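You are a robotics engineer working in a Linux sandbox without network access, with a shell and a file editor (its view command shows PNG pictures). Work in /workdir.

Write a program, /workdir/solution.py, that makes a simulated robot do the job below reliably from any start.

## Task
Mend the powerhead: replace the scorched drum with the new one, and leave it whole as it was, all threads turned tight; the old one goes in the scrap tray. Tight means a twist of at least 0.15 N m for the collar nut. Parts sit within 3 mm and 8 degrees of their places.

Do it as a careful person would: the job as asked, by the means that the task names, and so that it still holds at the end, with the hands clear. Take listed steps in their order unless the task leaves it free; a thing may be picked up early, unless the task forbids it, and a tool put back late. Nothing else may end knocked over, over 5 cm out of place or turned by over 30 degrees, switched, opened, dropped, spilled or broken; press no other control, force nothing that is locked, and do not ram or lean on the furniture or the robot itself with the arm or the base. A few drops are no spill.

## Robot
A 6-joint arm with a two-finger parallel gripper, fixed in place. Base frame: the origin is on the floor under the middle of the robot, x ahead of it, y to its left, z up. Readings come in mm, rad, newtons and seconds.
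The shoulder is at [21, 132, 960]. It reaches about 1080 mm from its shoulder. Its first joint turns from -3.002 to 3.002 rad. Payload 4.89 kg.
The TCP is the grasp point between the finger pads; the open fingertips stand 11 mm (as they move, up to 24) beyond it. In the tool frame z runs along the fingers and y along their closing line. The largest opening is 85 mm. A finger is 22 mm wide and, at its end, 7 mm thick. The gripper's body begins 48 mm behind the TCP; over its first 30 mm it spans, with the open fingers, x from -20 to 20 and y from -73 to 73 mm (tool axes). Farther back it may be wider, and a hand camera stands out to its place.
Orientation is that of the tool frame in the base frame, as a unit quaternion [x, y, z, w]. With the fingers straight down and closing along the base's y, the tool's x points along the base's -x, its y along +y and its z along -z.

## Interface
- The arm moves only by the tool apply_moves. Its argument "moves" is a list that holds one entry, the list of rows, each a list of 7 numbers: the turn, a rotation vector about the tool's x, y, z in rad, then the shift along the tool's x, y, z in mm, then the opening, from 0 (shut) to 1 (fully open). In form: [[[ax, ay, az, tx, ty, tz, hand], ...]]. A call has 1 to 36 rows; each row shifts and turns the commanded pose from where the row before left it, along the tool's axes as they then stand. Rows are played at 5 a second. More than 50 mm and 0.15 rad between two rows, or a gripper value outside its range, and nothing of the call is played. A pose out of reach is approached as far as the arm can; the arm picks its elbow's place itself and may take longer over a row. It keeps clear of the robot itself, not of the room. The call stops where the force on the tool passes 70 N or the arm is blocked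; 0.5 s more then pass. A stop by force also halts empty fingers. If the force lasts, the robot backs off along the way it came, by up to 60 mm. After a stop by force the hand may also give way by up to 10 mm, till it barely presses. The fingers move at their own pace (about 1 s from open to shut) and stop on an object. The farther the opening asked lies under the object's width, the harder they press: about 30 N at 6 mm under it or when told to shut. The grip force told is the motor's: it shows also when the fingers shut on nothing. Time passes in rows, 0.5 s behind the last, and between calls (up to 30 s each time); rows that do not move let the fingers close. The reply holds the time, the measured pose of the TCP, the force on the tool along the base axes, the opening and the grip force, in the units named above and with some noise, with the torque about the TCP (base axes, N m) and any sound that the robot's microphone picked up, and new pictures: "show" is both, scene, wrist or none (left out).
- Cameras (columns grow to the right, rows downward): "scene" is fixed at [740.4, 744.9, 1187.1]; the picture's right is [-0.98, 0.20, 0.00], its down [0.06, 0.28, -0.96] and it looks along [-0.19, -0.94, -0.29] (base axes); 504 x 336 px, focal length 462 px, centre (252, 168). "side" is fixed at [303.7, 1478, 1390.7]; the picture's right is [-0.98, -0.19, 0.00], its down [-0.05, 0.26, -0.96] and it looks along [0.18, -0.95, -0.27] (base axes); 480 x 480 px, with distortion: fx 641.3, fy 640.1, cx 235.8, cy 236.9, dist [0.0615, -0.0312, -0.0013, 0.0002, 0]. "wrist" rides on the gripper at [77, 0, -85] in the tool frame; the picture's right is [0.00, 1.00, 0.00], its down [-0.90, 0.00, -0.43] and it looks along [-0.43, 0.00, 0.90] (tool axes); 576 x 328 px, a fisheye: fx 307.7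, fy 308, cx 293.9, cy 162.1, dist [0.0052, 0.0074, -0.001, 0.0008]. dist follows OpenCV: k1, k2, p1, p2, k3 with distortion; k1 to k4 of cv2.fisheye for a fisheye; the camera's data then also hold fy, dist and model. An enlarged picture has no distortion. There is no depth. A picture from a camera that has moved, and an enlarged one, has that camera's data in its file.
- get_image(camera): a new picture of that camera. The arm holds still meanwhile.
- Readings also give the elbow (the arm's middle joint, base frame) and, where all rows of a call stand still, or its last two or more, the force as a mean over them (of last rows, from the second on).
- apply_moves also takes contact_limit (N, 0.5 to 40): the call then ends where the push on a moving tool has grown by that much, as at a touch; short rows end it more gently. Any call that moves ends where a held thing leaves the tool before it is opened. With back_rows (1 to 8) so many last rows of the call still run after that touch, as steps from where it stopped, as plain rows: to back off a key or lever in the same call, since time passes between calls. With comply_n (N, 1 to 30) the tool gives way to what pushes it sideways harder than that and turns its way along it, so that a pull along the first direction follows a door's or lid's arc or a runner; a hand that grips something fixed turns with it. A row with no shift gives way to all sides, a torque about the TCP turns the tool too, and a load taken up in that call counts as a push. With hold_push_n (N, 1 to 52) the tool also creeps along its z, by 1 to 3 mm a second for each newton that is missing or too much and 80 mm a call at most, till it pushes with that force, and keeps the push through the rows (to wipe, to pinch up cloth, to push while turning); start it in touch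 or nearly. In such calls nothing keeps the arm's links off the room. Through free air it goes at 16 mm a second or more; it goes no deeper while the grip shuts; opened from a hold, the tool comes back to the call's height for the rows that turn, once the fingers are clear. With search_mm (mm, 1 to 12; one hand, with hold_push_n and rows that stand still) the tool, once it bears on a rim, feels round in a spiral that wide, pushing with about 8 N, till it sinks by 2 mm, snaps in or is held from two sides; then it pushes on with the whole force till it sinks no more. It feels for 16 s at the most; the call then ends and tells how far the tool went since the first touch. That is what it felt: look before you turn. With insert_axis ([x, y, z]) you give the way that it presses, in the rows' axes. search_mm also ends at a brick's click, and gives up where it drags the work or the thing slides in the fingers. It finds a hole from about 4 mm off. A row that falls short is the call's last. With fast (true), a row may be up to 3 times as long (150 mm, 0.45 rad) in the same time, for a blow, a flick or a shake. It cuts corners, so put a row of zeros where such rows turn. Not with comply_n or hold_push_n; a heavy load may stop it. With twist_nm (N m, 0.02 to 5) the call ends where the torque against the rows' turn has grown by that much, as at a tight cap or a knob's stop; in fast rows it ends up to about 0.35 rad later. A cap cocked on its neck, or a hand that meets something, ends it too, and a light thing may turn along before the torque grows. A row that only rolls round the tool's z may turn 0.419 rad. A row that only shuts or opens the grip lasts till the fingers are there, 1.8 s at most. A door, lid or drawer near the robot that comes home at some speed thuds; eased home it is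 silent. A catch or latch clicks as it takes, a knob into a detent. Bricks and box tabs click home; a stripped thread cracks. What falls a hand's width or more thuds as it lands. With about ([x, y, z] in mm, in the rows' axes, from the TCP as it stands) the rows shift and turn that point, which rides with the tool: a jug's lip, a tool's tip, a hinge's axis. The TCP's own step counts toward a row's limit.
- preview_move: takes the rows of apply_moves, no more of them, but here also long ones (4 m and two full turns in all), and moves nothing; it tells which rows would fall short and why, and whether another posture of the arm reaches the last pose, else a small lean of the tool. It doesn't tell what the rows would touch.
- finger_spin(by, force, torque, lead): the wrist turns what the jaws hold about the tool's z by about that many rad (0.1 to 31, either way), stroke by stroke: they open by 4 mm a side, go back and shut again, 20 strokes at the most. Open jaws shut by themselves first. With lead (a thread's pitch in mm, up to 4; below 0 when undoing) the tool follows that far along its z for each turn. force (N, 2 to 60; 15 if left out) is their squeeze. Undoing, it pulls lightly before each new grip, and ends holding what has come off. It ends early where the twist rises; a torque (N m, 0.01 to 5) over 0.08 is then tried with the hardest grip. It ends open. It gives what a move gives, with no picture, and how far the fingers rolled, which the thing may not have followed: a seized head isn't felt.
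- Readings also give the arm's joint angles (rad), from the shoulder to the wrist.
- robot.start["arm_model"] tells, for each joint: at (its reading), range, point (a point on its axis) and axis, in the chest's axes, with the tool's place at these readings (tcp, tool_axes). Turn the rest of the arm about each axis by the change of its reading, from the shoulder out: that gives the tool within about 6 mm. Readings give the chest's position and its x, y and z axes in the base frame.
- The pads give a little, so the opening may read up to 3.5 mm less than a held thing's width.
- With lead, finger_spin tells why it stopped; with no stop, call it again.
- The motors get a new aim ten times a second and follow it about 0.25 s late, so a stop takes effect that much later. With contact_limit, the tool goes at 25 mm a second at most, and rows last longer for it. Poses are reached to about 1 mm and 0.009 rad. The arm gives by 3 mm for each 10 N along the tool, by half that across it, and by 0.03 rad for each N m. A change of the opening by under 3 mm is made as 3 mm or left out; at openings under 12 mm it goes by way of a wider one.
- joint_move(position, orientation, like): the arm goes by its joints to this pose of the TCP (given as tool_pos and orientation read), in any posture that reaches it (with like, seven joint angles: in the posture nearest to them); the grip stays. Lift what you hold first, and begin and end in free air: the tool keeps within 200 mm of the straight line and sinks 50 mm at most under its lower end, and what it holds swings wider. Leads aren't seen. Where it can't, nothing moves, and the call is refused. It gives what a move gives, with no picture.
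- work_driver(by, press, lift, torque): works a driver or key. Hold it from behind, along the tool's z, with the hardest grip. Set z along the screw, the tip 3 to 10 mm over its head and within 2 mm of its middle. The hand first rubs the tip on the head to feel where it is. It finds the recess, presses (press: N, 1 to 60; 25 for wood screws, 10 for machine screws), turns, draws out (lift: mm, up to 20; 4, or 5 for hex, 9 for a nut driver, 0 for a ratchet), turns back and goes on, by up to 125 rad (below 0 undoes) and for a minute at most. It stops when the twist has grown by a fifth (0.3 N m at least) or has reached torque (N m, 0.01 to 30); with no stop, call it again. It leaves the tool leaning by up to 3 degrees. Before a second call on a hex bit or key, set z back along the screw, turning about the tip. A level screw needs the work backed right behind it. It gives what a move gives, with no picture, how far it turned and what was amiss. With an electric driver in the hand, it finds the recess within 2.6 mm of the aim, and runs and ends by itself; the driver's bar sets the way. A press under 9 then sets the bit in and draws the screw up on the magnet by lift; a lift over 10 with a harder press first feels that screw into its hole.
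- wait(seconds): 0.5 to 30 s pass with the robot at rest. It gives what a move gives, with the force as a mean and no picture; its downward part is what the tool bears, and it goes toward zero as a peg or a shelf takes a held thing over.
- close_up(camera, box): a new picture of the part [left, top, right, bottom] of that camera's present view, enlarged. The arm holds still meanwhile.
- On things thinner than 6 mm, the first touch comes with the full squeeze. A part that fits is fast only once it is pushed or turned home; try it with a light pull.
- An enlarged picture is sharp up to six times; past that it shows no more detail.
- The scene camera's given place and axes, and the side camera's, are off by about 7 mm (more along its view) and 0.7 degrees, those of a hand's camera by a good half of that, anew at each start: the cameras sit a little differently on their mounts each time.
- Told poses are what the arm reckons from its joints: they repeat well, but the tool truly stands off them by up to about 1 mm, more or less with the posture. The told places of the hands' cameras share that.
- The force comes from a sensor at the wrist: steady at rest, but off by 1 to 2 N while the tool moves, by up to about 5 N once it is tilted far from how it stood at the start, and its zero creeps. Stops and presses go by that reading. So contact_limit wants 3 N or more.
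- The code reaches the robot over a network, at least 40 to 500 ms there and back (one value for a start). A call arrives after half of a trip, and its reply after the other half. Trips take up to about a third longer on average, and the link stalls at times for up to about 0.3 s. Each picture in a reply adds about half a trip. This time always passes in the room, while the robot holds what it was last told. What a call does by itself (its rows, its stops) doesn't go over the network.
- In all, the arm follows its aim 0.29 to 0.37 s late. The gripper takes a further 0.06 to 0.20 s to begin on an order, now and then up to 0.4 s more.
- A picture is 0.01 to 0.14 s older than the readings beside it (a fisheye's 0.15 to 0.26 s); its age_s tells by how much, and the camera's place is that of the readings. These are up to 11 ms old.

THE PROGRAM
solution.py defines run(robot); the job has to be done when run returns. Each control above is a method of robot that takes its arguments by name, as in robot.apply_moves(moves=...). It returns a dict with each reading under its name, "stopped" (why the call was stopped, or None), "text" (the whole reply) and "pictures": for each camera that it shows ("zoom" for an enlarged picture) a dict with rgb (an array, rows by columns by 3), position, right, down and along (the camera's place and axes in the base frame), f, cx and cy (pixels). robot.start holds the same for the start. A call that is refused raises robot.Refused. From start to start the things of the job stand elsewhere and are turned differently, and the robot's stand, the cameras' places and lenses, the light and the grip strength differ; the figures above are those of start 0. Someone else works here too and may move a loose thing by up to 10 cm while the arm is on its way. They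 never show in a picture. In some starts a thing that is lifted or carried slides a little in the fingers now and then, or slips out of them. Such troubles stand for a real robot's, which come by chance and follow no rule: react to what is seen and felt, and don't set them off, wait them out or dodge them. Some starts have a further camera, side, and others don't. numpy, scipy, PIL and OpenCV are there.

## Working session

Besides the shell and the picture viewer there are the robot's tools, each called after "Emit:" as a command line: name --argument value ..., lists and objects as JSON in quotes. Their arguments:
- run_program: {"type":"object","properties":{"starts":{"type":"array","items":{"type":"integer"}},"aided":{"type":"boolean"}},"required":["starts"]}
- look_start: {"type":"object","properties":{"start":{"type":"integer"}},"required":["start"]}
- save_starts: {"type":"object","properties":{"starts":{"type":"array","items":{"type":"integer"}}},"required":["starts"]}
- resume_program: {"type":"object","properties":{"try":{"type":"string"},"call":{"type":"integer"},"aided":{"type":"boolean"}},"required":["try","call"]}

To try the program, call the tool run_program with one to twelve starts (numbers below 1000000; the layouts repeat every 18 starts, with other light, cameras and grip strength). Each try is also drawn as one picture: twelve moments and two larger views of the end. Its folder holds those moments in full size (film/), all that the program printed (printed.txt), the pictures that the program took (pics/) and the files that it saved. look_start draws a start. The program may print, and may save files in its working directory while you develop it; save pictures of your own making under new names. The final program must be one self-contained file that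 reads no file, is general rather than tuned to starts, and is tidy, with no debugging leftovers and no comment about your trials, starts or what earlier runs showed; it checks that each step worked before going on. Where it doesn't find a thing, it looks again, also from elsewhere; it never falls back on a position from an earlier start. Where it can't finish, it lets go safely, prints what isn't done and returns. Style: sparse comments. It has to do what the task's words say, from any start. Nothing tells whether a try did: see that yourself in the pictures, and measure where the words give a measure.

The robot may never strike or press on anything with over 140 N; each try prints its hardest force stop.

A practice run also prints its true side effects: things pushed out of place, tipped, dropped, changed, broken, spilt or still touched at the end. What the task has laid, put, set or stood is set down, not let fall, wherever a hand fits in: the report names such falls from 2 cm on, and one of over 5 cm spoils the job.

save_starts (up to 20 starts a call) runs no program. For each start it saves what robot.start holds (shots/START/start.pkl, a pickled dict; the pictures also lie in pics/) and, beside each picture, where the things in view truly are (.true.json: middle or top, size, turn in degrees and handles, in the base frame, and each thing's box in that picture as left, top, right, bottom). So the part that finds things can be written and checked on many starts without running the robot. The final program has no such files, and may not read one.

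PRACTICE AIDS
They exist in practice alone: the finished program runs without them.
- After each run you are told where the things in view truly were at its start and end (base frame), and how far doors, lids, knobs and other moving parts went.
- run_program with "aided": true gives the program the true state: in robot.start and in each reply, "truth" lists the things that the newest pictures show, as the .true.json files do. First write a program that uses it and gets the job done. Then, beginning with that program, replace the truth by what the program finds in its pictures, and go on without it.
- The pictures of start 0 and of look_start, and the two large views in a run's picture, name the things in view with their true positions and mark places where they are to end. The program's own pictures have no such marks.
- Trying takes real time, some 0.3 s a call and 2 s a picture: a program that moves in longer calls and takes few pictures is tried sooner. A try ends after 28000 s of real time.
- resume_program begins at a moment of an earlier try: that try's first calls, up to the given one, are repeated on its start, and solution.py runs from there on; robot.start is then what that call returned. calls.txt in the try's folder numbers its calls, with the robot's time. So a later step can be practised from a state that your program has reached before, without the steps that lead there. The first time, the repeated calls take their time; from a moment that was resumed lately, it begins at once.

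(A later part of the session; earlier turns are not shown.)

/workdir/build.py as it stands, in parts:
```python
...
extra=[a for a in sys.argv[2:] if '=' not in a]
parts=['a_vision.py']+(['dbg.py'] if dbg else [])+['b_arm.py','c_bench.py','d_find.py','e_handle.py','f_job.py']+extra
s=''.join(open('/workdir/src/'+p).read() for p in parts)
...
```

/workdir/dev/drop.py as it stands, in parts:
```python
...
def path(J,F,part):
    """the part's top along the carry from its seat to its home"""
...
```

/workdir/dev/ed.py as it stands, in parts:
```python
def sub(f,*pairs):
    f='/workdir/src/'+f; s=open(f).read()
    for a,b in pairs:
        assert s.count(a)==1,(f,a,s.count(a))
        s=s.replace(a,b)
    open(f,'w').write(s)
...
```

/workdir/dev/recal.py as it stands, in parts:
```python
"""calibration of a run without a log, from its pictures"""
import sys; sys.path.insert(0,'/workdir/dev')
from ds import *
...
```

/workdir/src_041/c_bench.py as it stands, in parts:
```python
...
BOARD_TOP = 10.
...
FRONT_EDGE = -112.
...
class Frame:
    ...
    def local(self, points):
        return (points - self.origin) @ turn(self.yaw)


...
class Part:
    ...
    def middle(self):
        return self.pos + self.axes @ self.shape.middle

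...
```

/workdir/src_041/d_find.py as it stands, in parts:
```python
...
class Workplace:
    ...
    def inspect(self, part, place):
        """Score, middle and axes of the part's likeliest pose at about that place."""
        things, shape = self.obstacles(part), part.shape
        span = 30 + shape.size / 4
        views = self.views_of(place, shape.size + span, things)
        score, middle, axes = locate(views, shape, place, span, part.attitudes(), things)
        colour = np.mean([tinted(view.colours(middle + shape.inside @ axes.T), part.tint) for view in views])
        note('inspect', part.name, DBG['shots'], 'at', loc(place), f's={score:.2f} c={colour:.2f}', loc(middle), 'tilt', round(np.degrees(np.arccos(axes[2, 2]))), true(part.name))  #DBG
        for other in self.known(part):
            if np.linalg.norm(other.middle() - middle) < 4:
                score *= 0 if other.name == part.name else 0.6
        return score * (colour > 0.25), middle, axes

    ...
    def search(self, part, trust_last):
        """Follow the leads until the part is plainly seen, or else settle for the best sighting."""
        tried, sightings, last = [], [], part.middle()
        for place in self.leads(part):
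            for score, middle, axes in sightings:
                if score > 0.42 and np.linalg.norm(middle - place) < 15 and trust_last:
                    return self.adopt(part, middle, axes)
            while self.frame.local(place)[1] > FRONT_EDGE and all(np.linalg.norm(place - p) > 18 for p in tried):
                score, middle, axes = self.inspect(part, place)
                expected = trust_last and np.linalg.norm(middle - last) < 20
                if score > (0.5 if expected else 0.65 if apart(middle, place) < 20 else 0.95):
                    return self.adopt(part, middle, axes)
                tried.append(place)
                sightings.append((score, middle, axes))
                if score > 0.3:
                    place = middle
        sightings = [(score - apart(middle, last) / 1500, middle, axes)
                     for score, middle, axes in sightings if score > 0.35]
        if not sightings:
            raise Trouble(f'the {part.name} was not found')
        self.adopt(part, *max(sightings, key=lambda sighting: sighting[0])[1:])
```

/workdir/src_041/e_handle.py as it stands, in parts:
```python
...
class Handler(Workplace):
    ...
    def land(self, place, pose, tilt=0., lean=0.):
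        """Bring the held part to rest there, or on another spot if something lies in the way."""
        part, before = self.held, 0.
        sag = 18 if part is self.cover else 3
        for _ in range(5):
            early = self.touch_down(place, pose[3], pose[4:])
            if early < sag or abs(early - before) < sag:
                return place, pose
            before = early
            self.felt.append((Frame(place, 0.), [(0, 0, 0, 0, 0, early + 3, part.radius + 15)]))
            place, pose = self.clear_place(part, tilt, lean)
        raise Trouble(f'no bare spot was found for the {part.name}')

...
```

Emit:
resume_program --try "runs/041_start123" --call 57 --aided true

```text
start 123: the program ran to its end; ended at 147 s after 1 calls; force stops 0; side effects: clutch side nut1 is still touched; picture: runs/042_start123/film.png
truly, at the start (base frame, mm): new drum middle [828.0, -92.0, 734.0], turned 173.0 degrees; rim sprocket middle [654.0, -315.0, 829.0], turned -135.0 degrees; clutch cover middle [622.0, -347.0, 846.0], turned -135.0 degrees; collar nut middle [600.0, -369.0, 859.0], turned -135.0 degrees; collar nut middle [566.0, -403.0, 859.0], turned -135.0 degrees; scorched drum middle [654.0, -315.0, 821.0], turned -135.0 degrees; scrap tray top [877.0, -219.0, 724.0], turned -135.0 degrees
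truly, at the end (base frame, mm): new drum middle [828.0, -92.0, 734.0], turned 173.0 degrees; rim sprocket middle [654.0, -315.0, 829.0], turned -135.0 degrees; clutch cover middle [622.0, -347.0, 846.0], turned -135.0 degrees; collar nut middle [600.0, -369.0, 859.0], turned -135.0 degrees; collar nut middle [356.0, -583.0, 741.0], turned 165.0 degrees; scorched drum middle [654.0, -315.0, 821.0], turned -135.0 degrees; scrap tray top [877.0, -219.0, 724.0], turned -135.0 degrees; clutch parts board middle [445.0, -502.0, 729.0], turned -135.0 degrees; clutch leaflet middle [736.0, -533.0, 853.0], turned -128.0 degrees
[400.9 -21.6  46.6] {'ft_force': [0.0, 0.4, -0.4], 'gripper_width': 18.9, 'stopped': None}
[ 77.2  -0.4 139. ] 0 [852.0, 865.0]
[401.1 -21.6  21. ] 0 [735.0, 748.0]
```

```bash
cd /workdir && python3 - <<'EOF'
import sys; sys.path.insert(0,'/workdir/dev')
from ed import sub
sub('e_handle.py',("[(0, 0, 0, 0, 0, early + 3, part.radius + 15)]","[(0, 0, 0, 0, 0, early + BOARD_TOP, part.radius + 15)]"))
sub('d_find.py',
("""            if np.linalg.norm(other.middle() - middle) < 4:
                score *= 0 if other.name == part.name else 0.6
""","""            twin = other.name == part.name
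            if np.linalg.norm(other.middle() - middle) < (12 if twin else 4):
                score *= 0 if twin else 0.6
"""),
("""        tried, sightings, last = [], [], part.middle()
""","""        tried, sightings, last = [], [], part.middle()

        def worth_a_look(place):
            doubtful = any(score > 0.3 and np.linalg.norm(middle - place) < 15 for score, middle, _ in sightings)
            looks = sum(np.linalg.norm(other - place) < 18 for other in tried)
            return looks < 1 + doubtful and self.frame.local(place)[1] > FRONT_EDGE

"""),
("while self.frame.local(place)[1] > FRONT_EDGE and all(np.linalg.norm(place - p) > 18 for p in tried):","while worth_a_look(place):"))
EOF
sed -n '/def search/,$p' src/d_find.py; python3 build.py dbg
```

```text
    def search(self, part, trust_last):
        """Follow the leads until the part is plainly seen, or else settle for the best sighting."""
        tried, sightings, last = [], [], part.middle()

        def worth_a_look(place):
            doubtful = any(score > 0.3 and np.linalg.norm(middle - place) < 15 for score, middle, _ in sightings)
            looks = sum(np.linalg.norm(other - place) < 18 for other in tried)
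            return looks < 1 + doubtful and self.frame.local(place)[1] > FRONT_EDGE

        for place in self.leads(part):
            for score, middle, axes in sightings:
                if score > 0.42 and np.linalg.norm(middle - place) < 15 and trust_last:
                    return self.adopt(part, middle, axes)
            while worth_a_look(place):
                score, middle, axes = self.inspect(part, place)
                expected = trust_last and np.linalg.norm(middle - last) < 20
                if score > (0.5 if expected else 0.65 if apart(middle, place) < 20 else 0.95):
                    return self.adopt(part, middle, axes)
                tried.append(place)
                sightings.append((score, middle, axes))
                if score > 0.3:
                    place = middle
        sightings = [(score - apart(middle, last) / 1500, middle, axes)
                     for score, middle, axes in sightings if score > 0.35]
        if not sightings:
            raise Trouble(f'the {part.name} was not found')
        self.adopt(part, *max(sightings, key=lambda sighting: sighting[0])[1:])
1853 lines
```

Emit:
run_program --starts '[82,83,84,85,86,87,88,89,90,91,92,93]' --aided true

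```text
start 82: the program ran to its end; ended at 775 s after 339 calls; force stops 0; side effects: none; picture: runs/043_start82/film.png
truly, at the start (base frame, mm): new drum middle [715.0, -130.0, 734.0], turned -179.0 degrees; rim sprocket middle [619.0, -279.0, 829.0], turned -135.0 degrees; clutch cover middle [586.0, -312.0, 846.0], turned -135.0 degrees; collar nut middle [564.0, -334.0, 859.0], turned -135.0 degrees; collar nut middle [530.0, -368.0, 859.0], turned -135.0 degrees; scorched drum middle [619.0, -279.0, 821.0], turned -135.0 degrees; scrap tray top [841.0, -184.0, 724.0], turned -135.0 degrees
truly, at the end (base frame, mm): new drum middle [619.0, -279.0, 821.0], turned -131.0 degrees; rim sprocket middle [619.0, -279.0, 829.0], turned -131.0 degrees; clutch cover middle [587.0, -312.0, 846.0], turned -135.0 degrees; collar nut middle [564.0, -334.0, 859.0], turned -50.0 degrees; collar nut middle [530.0, -368.0, 859.0], turned -55.0 degrees; scorched drum middle [842.0, -183.0, 738.0], turned -135.0 degrees; scrap tray top [841.0, -184.0, 724.0], turned -135.0 degrees; scrap tray middle [841.0, -184.0, 734.0], turned -135.0 degrees
Done: the new drum is fitted, both nuts are tight, and the scorched drum is in the tray.

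start 83: the program ran to its end; ended at 796 s after 382 calls; force stops 0; side effects: none; picture: runs/043_start83/film.png
truly, at the start (base frame, mm): new drum middle [855.0, -196.0, 734.0], turned 97.0 degrees; rim sprocket middle [690.0, -420.0, 829.0], turned -135.0 degrees; clutch cover middle [657.0, -453.0, 846.0], turned -135.0 degrees; collar nut middle [635.0, -475.0, 859.0], turned -135.0 degrees; collar nut middle [601.0, -509.0, 859.0], turned -135.0 degrees; scorched drum middle [690.0, -420.0, 821.0], turned -135.0 degrees; scrap tray top [912.0, -325.0, 724.0], turned -135.0 degrees
truly, at the end (base frame, mm): new drum middle [690.0, -421.0, 821.0], turned 104.0 degrees; rim sprocket middle [690.0, -420.0, 829.0], turned -136.0 degrees; clutch cover middle [657.0, -454.0, 846.0], turned -135.0 degrees; collar nut middle [635.0, -475.0, 859.0], turned -53.0 degrees; collar nut middle [601.0, -509.0, 859.0], turned -59.0 degrees; scorched drum middle [904.0, -322.0, 738.0], turned -135.0 degrees; scrap tray top [912.0, -325.0, 724.0], turned -135.0 degrees; scrap tray middle [912.0, -325.0, 734.0], turned -135.0 degrees
Done: the new drum is fitted, both nuts are tight, and the scorched drum is in the tray.

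start 84: the program ran to its end; ended at 1083 s after 458 calls; force stops 0; side effects: none; picture: runs/043_start84/film.png
truly, at the start (base frame, mm): new drum middle [758.0, -89.0, 734.0], turned -118.0 degrees; clutch cover middle [586.0, -312.0, 846.0], turned -135.0 degrees; collar nut middle [564.0, -334.0, 859.0], turned -135.0 degrees; collar nut middle [530.0, -367.0, 859.0], turned -135.0 degrees; scorched drum middle [619.0, -279.0, 821.0], turned -135.0 degrees; scrap tray top [842.0, -184.0, 724.0], turned -135.0 degrees; scrap tray middle [842.0, -184.0, 734.0], turned -135.0 degrees
truly, at the end (base frame, mm): new drum middle [619.0, -279.0, 821.0], turned -134.0 degrees; clutch cover middle [587.0, -311.0, 846.0], turned -135.0 degrees; collar nut middle [564.0, -334.0, 859.0], turned 11.0 degrees; collar nut middle [530.0, -367.0, 859.0], turned -58.0 degrees; scorched drum middle [841.0, -183.0, 738.0], turned -135.0 degrees; scrap tray top [842.0, -184.0, 724.0], turned -135.0 degrees; scrap tray middle [842.0, -184.0, 734.0], turned -135.0 degrees
Done: the new drum is fitted, both nuts are tight, and the scorched drum is in the tray.

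start 85: the program ran to its end; ended at 891 s after 376 calls; force stops 0; side effects: none; picture: runs/043_start85/film.png
truly, at the start (base frame, mm): new drum middle [786.0, -271.0, 734.0], turned -129.0 degrees; rim sprocket middle [654.0, -456.0, 829.0], turned -135.0 degrees; clutch cover middle [622.0, -489.0, 846.0], turned -135.0 degrees; collar nut middle [600.0, -511.0, 859.0], turned -135.0 degrees; collar nut middle [566.0, -544.0, 859.0], turned -135.0 degrees; scorched drum middle [654.0, -456.0, 821.0], turned -135.0 degrees; scrap tray top [877.0, -361.0, 724.0], turned -135.0 degrees; clutch parts board middle [445.0, -643.0, 729.0], turned -135.0 degrees
truly, at the end (base frame, mm): new drum middle [654.0, -456.0, 821.0], turned -135.0 degrees; rim sprocket middle [654.0, -456.0, 829.0], turned -135.0 degrees; clutch cover middle [622.0, -488.0, 846.0], turned -135.0 degrees; collar nut middle [600.0, -511.0, 859.0], turned -58.0 degrees; collar nut middle [566.0, -544.0, 859.0], turned -64.0 degrees; scorched drum middle [877.0, -360.0, 738.0], turned -135.0 degrees; scrap tray top [877.0, -361.0, 724.0], turned -135.0 degrees; scrap tray middle [877.0, -361.0, 734.0], turned -135.0 degrees; clutch leaflet middle [864.0, -650.0, 853.0], turned -136.0 degrees
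Done: the new drum is fitted, both nuts are tight, and the scorched drum is in the tray.

start 86: the program ran to its end; ended at 900 s after 413 calls; force stops 0; side effects: none; picture: runs/043_start86/film.png
truly, at the start (base frame, mm): new drum middle [823.0, -89.0, 734.0], turned -39.0 degrees; rim sprocket middle [654.0, -314.0, 829.0], turned -135.0 degrees; clutch cover middle [622.0, -347.0, 846.0], turned -135.0 degrees; collar nut middle [600.0, -369.0, 859.0], turned -135.0 degrees; collar nut middle [566.0, -403.0, 859.0], turned -135.0 degrees; scorched drum middle [654.0, -314.0, 821.0], turned -135.0 degrees; scrap tray top [877.0, -219.0, 724.0], turned -135.0 degrees
truly, at the end (base frame, mm): new drum middle [654.0, -314.0, 821.0], turned -15.0 degrees; rim sprocket middle [654.0, -314.0, 829.0], turned -135.0 degrees; clutch cover middle [622.0, -347.0, 846.0], turned -135.0 degrees; collar nut middle [600.0, -369.0, 859.0], turned -48.0 degrees; collar nut middle [566.0, -403.0, 859.0], turned -56.0 degrees; scorched drum middle [876.0, -218.0, 738.0], turned -135.0 degrees; scrap tray top [877.0, -219.0, 724.0], turned -135.0 degrees; scrap tray middle [877.0, -219.0, 734.0], turned -135.0 degrees
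Done: the new drum is fitted, both nuts are tight, and the scorched drum is in the tray.

start 87: the program ran to its end; ended at 877 s after 353 calls; force stops 0; side effects: none; picture: runs/043_start87/film.png
truly, at the start (base frame, mm): new drum middle [828.0, -92.0, 734.0], turned 173.0 degrees; rim sprocket middle [654.0, -314.0, 829.0], turned -135.0 degrees; clutch cover middle [622.0, -347.0, 846.0], turned -135.0 degrees; collar nut middle [600.0, -369.0, 859.0], turned -135.0 degrees; collar nut middle [566.0, -403.0, 859.0], turned -135.0 degrees; scorched drum middle [654.0, -314.0, 821.0], turned -135.0 degrees; scrap tray top [877.0, -219.0, 724.0], turned -135.0 degrees
truly, at the end (base frame, mm): new drum middle [654.0, -314.0, 821.0], turned 164.0 degrees; rim sprocket middle [654.0, -314.0, 829.0], turned -136.0 degrees; clutch cover middle [622.0, -347.0, 846.0], turned -135.0 degrees; collar nut middle [600.0, -369.0, 859.0], turned -51.0 degrees; collar nut middle [566.0, -403.0, 859.0], turned -57.0 degrees; scorched drum middle [876.0, -217.0, 738.0], turned -135.0 degrees; scrap tray top [877.0, -219.0, 724.0], turned -135.0 degrees; scrap tray middle [877.0, -219.0, 734.0], turned -135.0 degrees
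Done: the new drum is fitted, both nuts are tight, and the scorched drum is in the tray.

start 88: the program ran to its end; ended at 849 s after 372 calls; force stops 0; side effects: none; picture: runs/043_start88/film.png
truly, at the start (base frame, mm): new drum middle [810.0, -126.0, 734.0], turned -148.0 degrees; clutch cover middle [622.0, -418.0, 846.0], turned -135.0 degrees; collar nut middle [600.0, -440.0, 859.0], turned -135.0 degrees; collar nut middle [566.0, -474.0, 859.0], turned -135.0 degrees; scorched drum middle [654.0, -385.0, 821.0], turned -135.0 degrees; scrap tray top [877.0, -290.0, 724.0], turned -135.0 degrees; clutch parts board middle [445.0, -573.0, 729.0], turned -135.0 degrees
truly, at the end (base frame, mm): new drum middle [654.0, -385.0, 821.0], turned -135.0 degrees; clutch cover middle [621.0, -418.0, 846.0], turned -135.0 degrees; collar nut middle [600.0, -440.0, 859.0], turned -54.0 degrees; collar nut middle [566.0, -474.0, 859.0], turned -59.0 degrees; scorched drum middle [876.0, -289.0, 738.0], turned -135.0 degrees; scrap tray top [877.0, -290.0, 724.0], turned -135.0 degrees; scrap tray middle [877.0, -290.0, 734.0], turned -135.0 degrees
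Done: the new drum is fitted, both nuts are tight, and the scorched drum is in the tray.

start 89: the program ran to its end; ended at 769 s after 350 calls; force stops 0; side effects: none; picture: runs/043_start89/film.png
truly, at the start (base frame, mm): new drum middle [613.0, -213.0, 734.0], turned 175.0 degrees; clutch cover middle [480.0, -418.0, 846.0], turned -135.0 degrees; collar nut middle [458.0, -440.0, 859.0], turned -135.0 degrees; collar nut middle [424.0, -474.0, 859.0], turned -135.0 degrees; scorched drum middle [513.0, -385.0, 821.0], turned -135.0 degrees; scrap tray top [735.0, -290.0, 724.0], turned -135.0 degrees; clutch leaflet middle [585.0, -622.0, 853.0], turned -140.0 degrees
truly, at the end (base frame, mm): new drum middle [512.0, -385.0, 821.0], turned 164.0 degrees; clutch cover middle [480.0, -419.0, 846.0], turned -135.0 degrees; collar nut middle [458.0, -440.0, 859.0], turned -63.0 degrees; collar nut middle [424.0, -474.0, 859.0], turned -71.0 degrees; scorched drum middle [735.0, -289.0, 738.0], turned -135.0 degrees; scrap tray top [735.0, -290.0, 724.0], turned -135.0 degrees; scrap tray middle [735.0, -290.0, 734.0], turned -135.0 degrees
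Done: the new drum is fitted, both nuts are tight, and the scorched drum is in the tray.

start 90: the program ran to its end; ended at 800 s after 353 calls; force stops 0; side effects: none; picture: runs/043_start90/film.png
truly, at the start (base frame, mm): new drum middle [746.0, -3.0, 734.0], turned 161.0 degrees; clutch cover middle [586.0, -241.0, 846.0], turned -135.0 degrees; collar nut middle [564.0, -263.0, 859.0], turned -135.0 degrees; collar nut middle [530.0, -297.0, 859.0], turned -135.0 degrees; scorched drum middle [619.0, -208.0, 821.0], turned -135.0 degrees; scrap tray top [842.0, -113.0, 724.0], turned -135.0 degrees; clutch parts board middle [410.0, -396.0, 729.0], turned -135.0 degrees; clutch leaflet middle [731.0, -444.0, 853.0], turned -129.0 degrees
truly, at the end (base frame, mm): new drum middle [619.0, -208.0, 821.0], turned 165.0 degrees; clutch cover middle [586.0, -241.0, 846.0], turned -135.0 degrees; collar nut middle [564.0, -263.0, 859.0], turned -45.0 degrees; collar nut middle [530.0, -297.0, 859.0], turned -55.0 degrees; scorched drum middle [841.0, -112.0, 738.0], turned -135.0 degrees; scrap tray top [842.0, -113.0, 724.0], turned -135.0 degrees; scrap tray middle [842.0, -113.0, 734.0], turned -135.0 degrees
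Done: the new drum is fitted, both nuts are tight, and the scorched drum is in the tray.

start 91: the program ran to its end; ended at 827 s after 394 calls; force stops 0; side effects: none; picture: runs/043_start91/film.png
truly, at the start (base frame, mm): new drum middle [741.0, -234.0, 734.0], turned 43.0 degrees; clutch cover middle [586.0, -453.0, 846.0], turned -135.0 degrees; collar nut middle [564.0, -475.0, 859.0], turned -135.0 degrees; collar nut middle [531.0, -509.0, 859.0], turned -135.0 degrees; scorched drum middle [619.0, -420.0, 821.0], turned -135.0 degrees; scrap tray top [842.0, -325.0, 724.0], turned -135.0 degrees; clutch parts board middle [410.0, -608.0, 729.0], turned -135.0 degrees
truly, at the end (base frame, mm): new drum middle [619.0, -420.0, 821.0], turned 43.0 degrees; clutch cover middle [586.0, -454.0, 846.0], turned -135.0 degrees; collar nut middle [564.0, -475.0, 859.0], turned -57.0 degrees; collar nut middle [531.0, -509.0, 859.0], turned -65.0 degrees; scorched drum middle [841.0, -324.0, 738.0], turned -135.0 degrees; scrap tray top [842.0, -325.0, 724.0], turned -135.0 degrees; scrap tray middle [842.0, -325.0, 734.0], turned -135.0 degrees; clutch leaflet middle [834.0, -604.0, 853.0], turned -136.0 degrees
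Done: the new drum is fitted, both nuts are tight, and the scorched drum is in the tray.

start 92: the program ran to its end; ended at 756 s after 360 calls; force stops 0; side effects: none; picture: runs/043_start92/film.png
truly, at the start (base frame, mm): new drum middle [843.0, -69.0, 734.0], turned 47.0 degrees; clutch cover middle [657.0, -312.0, 846.0], turned -135.0 degrees; collar nut middle [635.0, -334.0, 859.0], turned -135.0 degrees; collar nut middle [601.0, -367.0, 859.0], turned -135.0 degrees; scorched drum middle [690.0, -279.0, 821.0], turned -135.0 degrees; scrap tray top [912.0, -183.0, 724.0], turned -135.0 degrees; clutch parts board middle [481.0, -466.0, 729.0], turned -135.0 degrees
truly, at the end (base frame, mm): new drum middle [690.0, -279.0, 821.0], turned 46.0 degrees; clutch cover middle [657.0, -312.0, 846.0], turned -135.0 degrees; collar nut middle [635.0, -334.0, 859.0], turned -45.0 degrees; collar nut middle [601.0, -367.0, 859.0], turned -52.0 degrees; scorched drum middle [912.0, -182.0, 738.0], turned -135.0 degrees; scrap tray top [912.0, -183.0, 724.0], turned -135.0 degrees; scrap tray middle [912.0, -183.0, 734.0], turned -135.0 degrees
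Done: the new drum is fitted, both nuts are tight, and the scorched drum is in the tray.

start 93: the program ran to its end; ended at 856 s after 368 calls; force stops 0; side effects: none; picture: runs/043_start93/film.png
truly, at the start (base frame, mm): new drum middle [699.0, -153.0, 734.0], turned 22.0 degrees; clutch cover middle [586.0, -383.0, 846.0], turned -135.0 degrees; collar nut middle [564.0, -404.0, 859.0], turned -135.0 degrees; collar nut middle [530.0, -438.0, 859.0], turned -135.0 degrees; scorched drum middle [619.0, -350.0, 821.0], turned -135.0 degrees; scrap tray top [834.0, -217.0, 724.0], turned -52.0 degrees
truly, at the end (base frame, mm): new drum middle [619.0, -350.0, 821.0], turned 43.0 degrees; clutch cover middle [586.0, -382.0, 846.0], turned -134.0 degrees; collar nut middle [564.0, -404.0, 859.0], turned -53.0 degrees; collar nut middle [530.0, -438.0, 859.0], turned -62.0 degrees; scorched drum middle [833.0, -216.0, 738.0], turned -135.0 degrees; scrap tray top [834.0, -217.0, 724.0], turned -52.0 degrees; scrap tray middle [834.0, -217.0, 734.0], turned -52.0 degrees; clutch leaflet middle [723.0, -516.0, 853.0], turned -134.0 degrees
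Done: the new drum is fitted, both nuts are tight, and the scorched drum is in the tray.
```

```bash
cd /workdir; for s in 82 83 84 85 86 87 88 89 90 91 92 93; do f=runs/043_start$s/log.txt; echo "== $s twist $(grep '^twist' $f | awk '{printf $2" "}') pulls $(grep -c 'holds_fast' $f)"; grep "^RETRY\|^inspect\|^rescue\|^turn up\|^drag\|^STOP" $f | cut -c1-135; grep "^lowered" $f | awk '{for(i=1;i<=NF;i++) if($i=="short"){s=$(i+1)}; if(s>1.1||s<-1.6) print "   ",$2,$3,s}' | tr '\n' ';'; grep "^set down" $f | awk '{if($NF>2.5||$NF<-2.5) print "   ",$0}' | tr '\n' ';'; echo; done
```

```text
== 82 twist 0.31 0.31  pulls 4

== 83 twist 0.3 0.31  pulls 4
    retaining collar 5.6;    collar nut 4.0;
== 84 twist 0.3 0.32  pulls 4
RETRY a part slipped out of the fingers [ 76.9   0.5 177.8]
inspect collar nut 21 at [ 77.1   0.7 138.8] s=1.22 c=0.82 [ 77.1   0.1 146.1] tilt 1 T[ 77.8  -0.  146. ] y-145 t0 z[860.0, 873.0] T[4
RETRY the clutch cover does not go home [538.9  21.   93.6]
inspect clutch cover 68 at [559.   21.3  20. ] s=1.06 c=0.92 [559.8  20.   25.2] tilt 5 T[560.1  19.7  26. ] y-135 t4 z[719.0, 773.0]
RETRY the clutch cover does not go home [539.8  26.7  82.7]
    retaining collar 5.9;    retaining collar 5.4;    clutch cover 2.8;    clutch cover 2.8;    clutch cover 2.0;    clutch cover 36.9;    clutch cover 36.5;    clutch cover 34.1;    set down collar nut off by 3.5;    set down collar nut off by 3.3;    set down clutch cover off by 14.5;
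== 85 twist 0.36 0.36  pulls 4
inspect retaining collar 54 at [335.3  12.7  15.2] s=-0.05 c=0.00 [337.1 -17.4  20.5] tilt 104 T[271.  -14.7  15. ] y-133 t0 z[730.0, 7
inspect retaining collar 58 at [270.5 -13.8  15.9] s=0.80 c=0.95 [271.  -14.6  14.4] tilt 2 T[271.  -14.7  15. ] y-133 t0 z[730.0, 741.
    retaining collar 4.7;    set down rim sprocket off by 9.7;
== 86 twist 0.34 0.33  pulls 5
RETRY a part slipped out of the fingers [-219.4  -33.3   88.2]
inspect new drum 43 at [-219.3  -33.6   18.2] s=0.70 c=0.97 [-277.7  -41.2   12.7] tilt 1 T[-278.   -41.1   14.1] y-39 t0 z[720.0, 747.
inspect new drum 46 at [-277.7  -41.2   12.7] s=1.02 c=1.00 [-277.6  -41.3   12.6] tilt 1 T[-278.   -41.1   14.1] y-39 t0 z[720.0, 747.
RETRY the clutch cover does not go home [537.8  26.3  82.5]
    clutch cover 2.7;    clutch cover 2.5;    clutch cover 2.3;    set down clutch cover off by 12.4;
== 87 twist 0.31 0.34  pulls 5

== 88 twist 0.35 0.29  pulls 4
    retaining collar 5.4;
== 89 twist 0.29 0.34  pulls 4
    retaining collar 5.2;
== 90 twist 0.31 0.42  pulls 4
    collar nut 1.3;    collar nut 1.2;
== 91 twist 0.3 0.38  pulls 4
RETRY a part slipped out of the fingers [ 27.7  -0.1 201.6]
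inspect clutch cover 23 at [ 45.2  -0.  137.2] s=0.75 c=0.89 [ 45.1  -0.6 125.3] tilt 4 T[ 44.9  -0.4 125.8] y-135 t0 z[826.0, 866.0]
rescue clutch cover slant 0 w 26 cost -9 [ 26.8  -2.6 157. ] [224.88  -2.79  -2.56   0.  ]
turn up 0 0
    retaining collar 4.9;    retaining collar 4.9;    set down collar nut off by 4.4;    set down collar nut off by 4.6;
== 92 twist 0.37 0.29  pulls 5

== 93 twist 0.32 0.35  pulls 4
RETRY a part slipped out of the fingers [208.9  -8.5 145.9]
inspect collar nut 69 at [208.8  -8.   16.8] s=1.34 c=0.97 [235.8 -10.7  24.1] tilt 1 T[ 77.4  -0.8 138.8] y-53 t0 z[852.0, 865.0] T[23
    clutch cover 1.6;    clutch cover 1.6;
```

```bash
cd /workdir && sed -n '/===== fit the cover/,/===== tighten the inner/p' runs/043_start84/log.txt | grep -v "settle<" | cut -c1-175; sed -n '/===== fit the cover/,/RETRY/p' runs/043_start86/log.txt | grep -v "settle<" | cut -c1-175 | tail -22
```

```text
===== fit the cover
  [634] travel<spot n=19  p=[538.2  24.8  90.7] d=[ 0.2  0.8 -0.7] yaw=226 f=[-0.29  0.63  0.11] tz=-0.01 w=45.9  
spot clutch cover #62: [522.5  25.9  40. ] yaw=-134.6 s=0.83 T[557.3  25.4  21. ] y-135 t1 z[720.0, 762.0]
  [636] grip<take n=2  p=[536.   25.2  69.4] d=[ 0.5  0.7 -0.4] yaw=226 f=[0.  0.8 0.4] tz=0.01 w=38.1  
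  [638] grip<take n=5 [5.0] p=[536.   25.4  52.9] d=[ 0.5  0.5 -0.4] yaw=226 f=[-0.4  1.4  0.1] tz=0.01 w=38.1  
  [643] fingers<shut_on n=2  p=[536.   25.5  51.5] d=[0.5 0.4 0.2] yaw=225 f=[-0.07  1.    0.44] tz=-0.05 w=26.0  
hold [-13.57  -0.28  11.46] 26.0
gripped clutch cover #63: [523.9  25.9  40. ] yaw=-134.7 s=0.74 T[556.6  24.7  20. ] y-135 t0 z[720.0, 760.0]
hold [-12.18  -0.34  11.46] 26.0
  [646] lift_out<pick n=4 [12.0] p=[535.8  25.9  69.5] d=[0.7 0.  0.2] yaw=225 f=[-0.4  0.8 -1.8] tz=-0.03 w=26.0  
  [652] travel<bring_over n=27  p=[ 26.   -0.8 210.1] d=[ 0.   0.4 -0.6] yaw=225 f=[-0.28  1.09 -1.83] tz=-0.01 w=26.0  
inhand clutch cover 0.30 #64: [ 14.   -0.6 198.7] yaw=-134.8 s=0.61 T[ 46.   -0.6 175. ] y-135 t3 z[869.0, 920.0]
  [655] lower_onto<step n=3 [6.0] p=[ 26.   -0.6 198.3] d=[ 0.   0.2 -0.8] yaw=225 f=[-0.3  0.6 -1.8] tz=0.04 w=26.0  
  [662] lower_onto<step n=22 [6.0] p=[ 25.6  -0.3 160.5] d=[ 0.4 -0.1 -6.8] yaw=225 f=[-0.2  1.4 -1.8] tz=0.01 w=26.0 stopped in row 21: the force on the tool changed 
  [664] lower_onto<step n=5  p=[ 26.1  -0.4 160.4] d=[-0.1  0.  -4.4] yaw=225 f=[-1.41  3.07  8.89] tz=0.01 w=26.0  
lowered clutch cover short 2.8 xy [ 0.2 -0.   2.8] [-1.41  3.07  8.89]
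  [666] lower_onto<step n=2  p=[ 26.1  -0.4 160.4] d=[-0.1  0.  -2.4] yaw=225 f=[-1.7  3.6  9.4] tz=0.02 w=26.0  
  [667] lower_onto<step n=3 [6.0] p=[ 26.1  -0.4 160.4] d=[-0.1  0.  -6.7] yaw=225 f=[-0.1  1.7  0.6] tz=-0.02 w=26.0 stopped in row 3: the force on the tool changed  
  [669] lower_onto<step n=5  p=[ 26.1  -0.4 160.4] d=[-0.1  0.1 -4.4] yaw=225 f=[-1.78  2.9   9.2 ] tz=-0.02 w=26.0  
lowered clutch cover short 2.8 xy [0.2 0.  2.8] [-1.78  2.9   9.2 ]
  [686] lower_onto<step n=2 [9.0, 2.5] p=[ 25.7  -1.3 159.8] d=[ 0.3  1.  -3.8] yaw=226 f=[-0.62  2.51  5.73] tz=-0.1 w=26.0  {'the tool went since the first touch': [-0.6, 1.
  [688] lower_onto<step n=4 [6.0] p=[ 25.7  -1.3 159.7] d=[ 0.3  1.2 -6. ] yaw=226 f=[4.  2.2 1.3] tz=-0.04 w=26.0 stopped in row 4: the force on the tool changed  
  [690] lower_onto<step n=4  p=[ 25.8  -1.4 159.6] d=[ 0.2  1.2 -3.6] yaw=226 f=[4.84 4.42 7.71] tz=0.21 w=26.0  
lowered clutch cover short 2.0 xy [-0.1 -1.2  2. ] [4.84 4.42 7.71]
  [691] lower_onto<step n=2  p=[ 25.8  -1.1 159.6] d=[ 0.2  0.9 -1.6] yaw=226 f=[2.1 5.4 8.2] tz=0.12 w=26.0  
  [694] lift_out<pick n=9 [12.0] p=[ 25.8  -1.8 196.1] d=[0.2 1.6 3.1] yaw=226 f=[ 2.9  3.3 -2.8] tz=0.04 w=26.0  
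  [701] travel<touch_down n=27  p=[539.1  21.1  74.9] d=[-3.3  3.6 -3.3] yaw=225 f=[-0.72  1.04 -2.04] tz=0.0 w=26.0  
  [703] touch_down<land n=10 [4.0] p=[538.9  20.8  66.1] d=[ -3.1   3.9 -19.5] yaw=225 f=[-0.4  1.2 -1.8] tz=-0.01 w=26.0 stopped in row 6: the force on the tool changed  
set down clutch cover off by 14.5
  [704] fingers<withdraw n=2  p=[539.   21.   66.3] d=[-0.1 -0.2 -0.2] yaw=225 f=[-0.46  1.32 -0.21] tz=0.01 w=38.4  
  [706] withdraw<let_go n=3  p=[538.9  21.   93.6] d=[-0.2 -0.3  0.5] yaw=225 f=[-0.37  1.61  0.16] tz=-0.04 w=38.4  
RETRY the clutch cover does not go home [538.9  21.   93.6]
  [708] travel<spot n=3  p=[540.9  21.7  90.6] d=[-0.1 -0.5 -0.6] yaw=225 f=[-0.26  1.16 -0.06] tz=-0.03 w=46.5  
spot clutch cover #65: [517.3  20.7  40. ] yaw=-135.4 s=0.37 T[560.1  19.7  26. ] y-135 t4 z[719.0, 773.0]
  [713] travel<views_of n=17  p=[494.3  71.6 149.9] d=[-0.3 -0.3  0.1] yaw=135 f=[-0.39  0.79 -0.27] tz=-0.01 w=85.1  
  [716] travel<views_of n=7  p=[558.6  -9.4 149.8] d=[0.4 0.7 0.2] yaw=135 f=[-0.66  1.28  0.24] tz=0.0 w=85.1  
  [719] travel<views_of n=7  p=[623.9  70.9 149.9] d=[0.1 0.4 0.1] yaw=135 f=[-0.3   0.87  0.03] tz=-0.02 w=85.1  
inspect clutch cover 68 at [559.   21.3  20. ] s=1.06 c=0.92 [559.8  20.   25.2] tilt 5 T[560.1  19.7  26. ] y-135 t4 z[719.0, 773.0]
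  [729] travel<spot n=17  p=[541.7  20.   95.4] d=[-0.1  0.  -0.2] yaw=225 f=[-0.63  0.82 -0.18] tz=0.01 w=46.5  
spot clutch cover #69: [522.3  20.4  45.2] yaw=-134.8 s=0.50 T[560.1  19.7  26. ] y-135 t4 z[719.0, 773.0]
  [731] travel<spot n=3  p=[536.   20.4  95.4] d=[ 0.3  0.  -0.2] yaw=225 f=[-0.44  1.04  0.25] tz=-0.01 w=46.5  
spot clutch cover #70: [522.1  20.6  45.2] yaw=-135.1 s=0.50 T[560.1  19.7  26. ] y-135 t4 z[719.0, 773.0]
  [734] grip<take n=2  p=[536.5  20.3  73.7] d=[-0.4  0.2  0.5] yaw=225 f=[-0.2  1.1  0.6] tz=0.01 w=38.4  
  [736] grip<take n=5 [5.0] p=[536.1  20.5  57.9] d=[ 0.   0.  -0.2] yaw=225 f=[-0.7  0.5  0.9] tz=0.02 w=38.4  
  [744] fingers<shut_on n=2  p=[536.6  21.5  58.8] d=[-0.5 -1.  -1.9] yaw=225 f=[0.29 0.09 8.1 ] tz=0.03 w=26.0  
hold [-14.57   0.97  13.53] 26.0
gripped clutch cover #71: [521.   21.6  45.2] yaw=-135.0 s=0.41 T[560.1  21.1  26. ] y-135 t4 z[719.0, 773.0]
hold [-15.59  -0.09  13.52] 26.0
  [746] lift_out<pick n=3 [12.0] p=[535.7  20.8  67.3] d=[ 0.4 -0.3  2.4] yaw=225 f=[-0.4  1.  -2.1] tz=-0.02 w=26.0  
  [753] travel<bring_over n=28  p=[ 29.8  -0.8 209.7] d=[-0.4  0.7  1.8] yaw=225 f=[-0.49  0.9  -1.72] tz=0.02 w=26.0  
inhand clutch cover 0.21 #72: [ 14.2  -0.5 196.1] yaw=-135.0 s=0.41 T[ 53.8  -1.4 177. ] y-135 t4 z[870.0, 924.0]
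  [755] lower_onto<step n=3 [6.0] p=[ 29.7  -0.8 199.8] d=[-0.3  0.7 -0.3] yaw=225 f=[0.2 2.2 2.2] tz=0.0 w=26.0  
  [762] lower_onto<step n=22 [6.0] p=[ 29.2   0.1 196.4] d=[  0.2  -0.2 -40.7] yaw=225 f=[-0.7  1.1 -1.7] tz=0.01 w=26.0 stopped in row 4: the force on the tool changed  
lowered clutch cover short 36.9 xy [-0.2  0.1 36.9] [-0.7  1.1 -1.7]
  [763] lower_onto<step n=2  p=[ 29.4   0.2 198.3] d=[-0.2 -0.1  0.1] yaw=225 f=[-0.5  0.9 -2.3] tz=0.0 w=26.0  
  [764] lower_onto<step n=1 [6.0] p=[ 29.2   0.1 199.6] d=[ 0.2 -0.2 -0.1] yaw=225 f=[-0.2  0.8 -2.2] tz=0.0 w=26.0  
  [767] lower_onto<step n=22 [6.0] p=[ 29.    0.5 196. ] d=[  0.4  -0.6 -40.3] yaw=225 f=[-0.2  1.2 -1.7] tz=-0.03 w=26.0 stopped in row 5: the force on the tool changed  
lowered clutch cover short 36.5 xy [-0.5  0.6 36.5] [-0.2  1.2 -1.7]
  [785] lower_onto<step n=2 [9.0, 2.5] p=[ 27.    2.5 194.3] d=[ 2.  -2.   1.7] yaw=225 f=[-0.53  1.47  5.88] tz=-0.07 w=26.0  {'the tool went since the first touch': [2.9, -0
  [787] lower_onto<step n=20 [6.0] p=[ 27.9   2.3 193.7] d=[  1.5  -2.5 -38. ] yaw=226 f=[-0.7  1.2 -1.1] tz=-0.01 w=26.0 stopped in row 4: the force on the tool changed  
lowered clutch cover short 34.1 xy [-1.5  2.1 34.1] [-0.7  1.2 -1.1]
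  [788] lower_onto<step n=2  p=[ 28.1   2.8 196.1] d=[-0.2 -0.5 -0.4] yaw=226 f=[-0.7  0.8 -2.1] tz=0.02 w=26.0  
  [790] lift_out<pick n=2 [12.0] p=[ 27.7   2.6 203.7] d=[ 0.2 -0.3 -0.3] yaw=226 f=[-0.7  0.8 -2.1] tz=-0.02 w=26.0  
  [796] travel<touch_down n=28  p=[539.5  26.4  72.4] d=[-0.2 -1.5  1.5] yaw=225 f=[-0.44  0.81 -1.9 ] tz=0.0 w=26.0  
  [799] touch_down<land n=10 [4.0] p=[539.7  26.6  54.7] d=[-0.4 -1.7 -5.8] yaw=225 f=[-1.   1.  -1.7] tz=-0.01 w=26.0 stopped in row 10: the force on the tool changed 
set down clutch cover off by 0.8
  [800] fingers<withdraw n=2  p=[539.8  26.7  54.9] d=[-0.1 -0.1 -0.2] yaw=225 f=[-0.77  1.03 -0.23] tz=-0.01 w=38.4  
  [802] withdraw<let_go n=3  p=[539.8  26.7  82.7] d=[ 0.  -0.1  0. ] yaw=225 f=[-0.56  1.33  0.06] tz=0.0 w=38.4  
RETRY the clutch cover does not go home [539.8  26.7  82.7]
  [804] travel<spot n=3  p=[538.2  27.3  89.9] d=[-0.1 -0.6  0.1] yaw=225 f=[-0.92  1.28 -0.12] tz=-0.01 w=46.5  
spot clutch cover #73: [532.4  27.2  40. ] yaw=-134.6 s=0.91 T[565.8  26.8  20. ] y-135 t0 z[720.0, 760.0]
  [806] travel<spot n=3  p=[546.6  26.8  90. ] d=[-0.2  0.4  0. ] yaw=226 f=[-0.53  1.11  0.03] tz=0.0 w=46.5  
spot clutch cover #74: [533.2  27.   40. ] yaw=-134.7 s=0.90 T[565.8  26.8  20. ] y-135 t0 z[720.0, 760.0]
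  [809] grip<take n=2  p=[546.9  26.8  69.1] d=[ 0.3  0.2 -0.1] yaw=225 f=[-0.7  0.8  0.2] tz=-0.01 w=38.4  
  [811] grip<take n=5 [5.0] p=[547.2  27.   52.3] d=[0.  0.  0.2] yaw=225 f=[-0.5  0.8  0.1] tz=0.01 w=38.4  
  [812] fingers<shut_on n=2  p=[547.3  27.1  52.3] d=[-0.1 -0.1 -0.6] yaw=225 f=[-0.63  1.13  0.79] tz=0.01 w=26.0  
hold [-14.04   0.16  12.28] 26.0
gripped clutch cover #75: [532.8  27.4  40. ] yaw=-134.7 s=0.74 T[565.8  26.8  20. ] y-135 t0 z[720.0, 760.0]
hold [-14.44  -0.29  12.28] 26.0
  [815] lift_out<pick n=4 [12.0] p=[547.1  27.   70.8] d=[ 0.1  0.  -1.1] yaw=225 f=[-0.4  0.9 -2.3] tz=-0.02 w=26.0  
  [822] travel<bring_over n=27  p=[ 28.1  -0.2 209.3] d=[ 0.1 -0.1  1. ] yaw=225 f=[-0.77  0.79 -2.06] tz=0.0 w=26.0  
inhand clutch cover 0.23 #76: [ 13.8  -0.1 196.9] yaw=-134.8 s=0.70 T[ 46.7   0.1 177. ] y-135 t0 z[876.0, 918.0]
  [824] lower_onto<step n=3 [6.0] p=[ 28.   -0.1 198. ] d=[ 0.2 -0.2  0.3] yaw=225 f=[-0.6  1.  -1.6] tz=0.01 w=26.0  
  [830] lower_onto<step n=22 [6.0] p=[ 28.   -0.5 158.5] d=[ 0.2  0.2 -4. ] yaw=225 f=[-0.6  0.7 -1.7] tz=-0.01 w=26.0 stopped in row 22: the force on the tool changed 
lowered clutch cover short 0.2 xy [-0.3 -0.1  0.2] [-0.6  0.7 -1.7]
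  [832] fingers<withdraw n=2  p=[ 28.   -0.4 158.7] d=[ 0.  -0.1 -0.2] yaw=225 f=[-0.55  0.81 -0.07] tz=-0.01 w=38.4  
  [834] withdraw<check_seated n=3  p=[ 28.2  -1.3 186.2] d=[-0.3  0.7  0.3] yaw=225 f=[-0.59  1.15  0.  ] tz=-0.02 w=38.4  
fitted clutch cover 0.87 #77: [ 12.9  -0.1 146. ] yaw=-134.7 s=0.89 T[ 45.3   0.1 126. ] y-135 t0 z[826.0, 866.0]
===== tighten the inner collar nut
  [608] travel<bring_over n=27  p=[ 27.5   1.2 209.4] d=[ 0.6 -1.   0.7] yaw=225 f=[-1.25 -0.22 -0.55] tz=0.0 w=25.9  
inhand clutch cover 0.58 #67: [ 13.8   0.9 197.2] yaw=-135.5 s=0.59 T[ 45.1   1.3 174.1] y-135 t2 z[870.0, 918.0]
  [610] lower_onto<step n=3 [6.0] p=[ 28.1   1.1 197.5] d=[ 0.  -0.9  0.6] yaw=225 f=[-2.6 -1.2 -0.3] tz=-0.01 w=25.9  
  [617] lower_onto<step n=22 [6.0] p=[ 27.2   0.5 161.4] d=[ 0.9 -0.3 -7.1] yaw=225 f=[-0.6 -0.4 -0.6] tz=0.02 w=25.9 stopped in row 22: the force on the tool changed 
  [619] lower_onto<step n=5  p=[ 27.3   0.7 160.9] d=[ 0.8 -0.5 -4.3] yaw=225 f=[-2.19  2.98  9.42] tz=-0.08 w=25.9  
lowered clutch cover short 2.7 xy [-0.8  0.5  2.7] [-2.19  2.98  9.42]
  [620] lower_onto<step n=2  p=[ 27.3   0.7 160.9] d=[ 0.8 -0.5 -2.3] yaw=225 f=[0.4 0.6 8.9] tz=-0.1 w=25.9  
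  [621] lower_onto<step n=3 [6.0] p=[ 27.4   0.6 160.9] d=[ 0.7 -0.4 -6.6] yaw=225 f=[-1.8  0.   1.8] tz=0.0 w=25.9 stopped in row 3: the force on the tool changed  
  [623] lower_onto<step n=5  p=[ 28.3   0.2 160.7] d=[-0.2  0.  -4.1] yaw=225 f=[1.31 0.53 8.39] tz=-0.04 w=25.9  
lowered clutch cover short 2.5 xy [ 0.2 -0.   2.5] [1.31 0.53 8.39]
  [629] lower_onto<step n=2 [9.0, 2.5] p=[ 26.9  -0.7 160.5] d=[ 1.2  0.9 -3.9] yaw=226 f=[-0.84  1.45  6.79] tz=0.0 w=25.9 stopped in row 2: it sank and bears again, or is {'
  [630] lower_onto<step n=4 [6.0] p=[ 27.2  -0.4 160.5] d=[ 0.9  0.9 -6.2] yaw=226 f=[-0.5 -0.6  1.3] tz=-0.02 w=25.9 stopped in row 4: the force on the tool changed  
  [632] lower_onto<step n=5  p=[ 27.5  -0.1 160.5] d=[ 0.6  0.6 -3.9] yaw=226 f=[-1.27  2.17  7.47] tz=-0.09 w=25.9  
lowered clutch cover short 2.3 xy [-0.6 -0.5  2.3] [-1.27  2.17  7.47]
  [634] lower_onto<step n=2  p=[ 27.5  -0.1 160.5] d=[ 0.6  0.6 -1.9] yaw=226 f=[-1.6  2.4  8. ] tz=-0.07 w=25.9  
  [636] lift_out<pick n=9 [12.0] p=[ 28.    0.1 197.5] d=[0.1 0.4 2. ] yaw=226 f=[-1.1  0.  -0.8] tz=-0.07 w=25.9  
  [643] travel<touch_down n=28  p=[538.3  26.2  70.5] d=[-0.3 -0.8  2.1] yaw=225 f=[-0.39 -0.57 -1.74] tz=0.0 w=25.9  
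  [645] touch_down<land n=10 [4.0] p=[538.3  26.5  54.5] d=[-0.3 -1.1 -6.9] yaw=225 f=[-0.4  0.1 -0.9] tz=0.02 w=25.9 stopped in row 8: the force on the tool changed  
set down clutch cover off by 1.9
  [647] fingers<withdraw n=2  p=[538.3  26.6  54.7] d=[ 0.  -0.1 -0.2] yaw=225 f=[-0.7  -0.02  0.47] tz=0.03 w=38.3  
  [648] withdraw<let_go n=3  p=[537.8  26.3  82.5] d=[0.6 0.2 0. ] yaw=225 f=[-1.08  0.44  0.8 ] tz=0.01 w=38.3  
RETRY the clutch cover does not go home [537.8  26.3  82.5]
```

```bash
cd /workdir && ls && ls src && wc -l src/*.py && cat build.py
```

```text
build.py
dev
final_041.py
old
pics
runs
shots
solution.py
src
src_023
src_029
src_033
src_035
src_041
start0
a_vision.py
b_arm.py
c_bench.py
d_find.py
dbg.py
e_handle.py
f_job.py
z_crev.txt
z_drag.txt
z_drill.txt
z_fault.txt
  371 src/a_vision.py
  198 src/b_arm.py
  201 src/c_bench.py
  354 src/d_find.py
   40 src/dbg.py
  379 src/e_handle.py
  310 src/f_job.py
 1853 total
"""build.py [final|dbg] [DROPS=n] [extra src files]"""
import sys,re
dbg=len(sys.argv)<2 or sys.argv[1]!='final'
extra=[a for a in sys.argv[2:] if '=' not in a]
parts=['a_vision.py']+(['dbg.py'] if dbg else [])+['b_arm.py','c_bench.py','d_find.py','e_handle.py','f_job.py']+extra
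s=''.join(open('/workdir/src/'+p).read() for p in parts)
for a in sys.argv[2:]:
    if '=' in a: k,v=a.split('='); s=re.sub(rf'^{k} = .*$',f'{k} = {v}  #DBG',s,count=1,flags=re.M)
if not dbg: s=''.join(l for l in s.splitlines(True) if '#DBG' not in l)
open('/workdir/solution.py','w').write(s); compile(s,'s','exec'); print(len(s.splitlines()),'lines')
```

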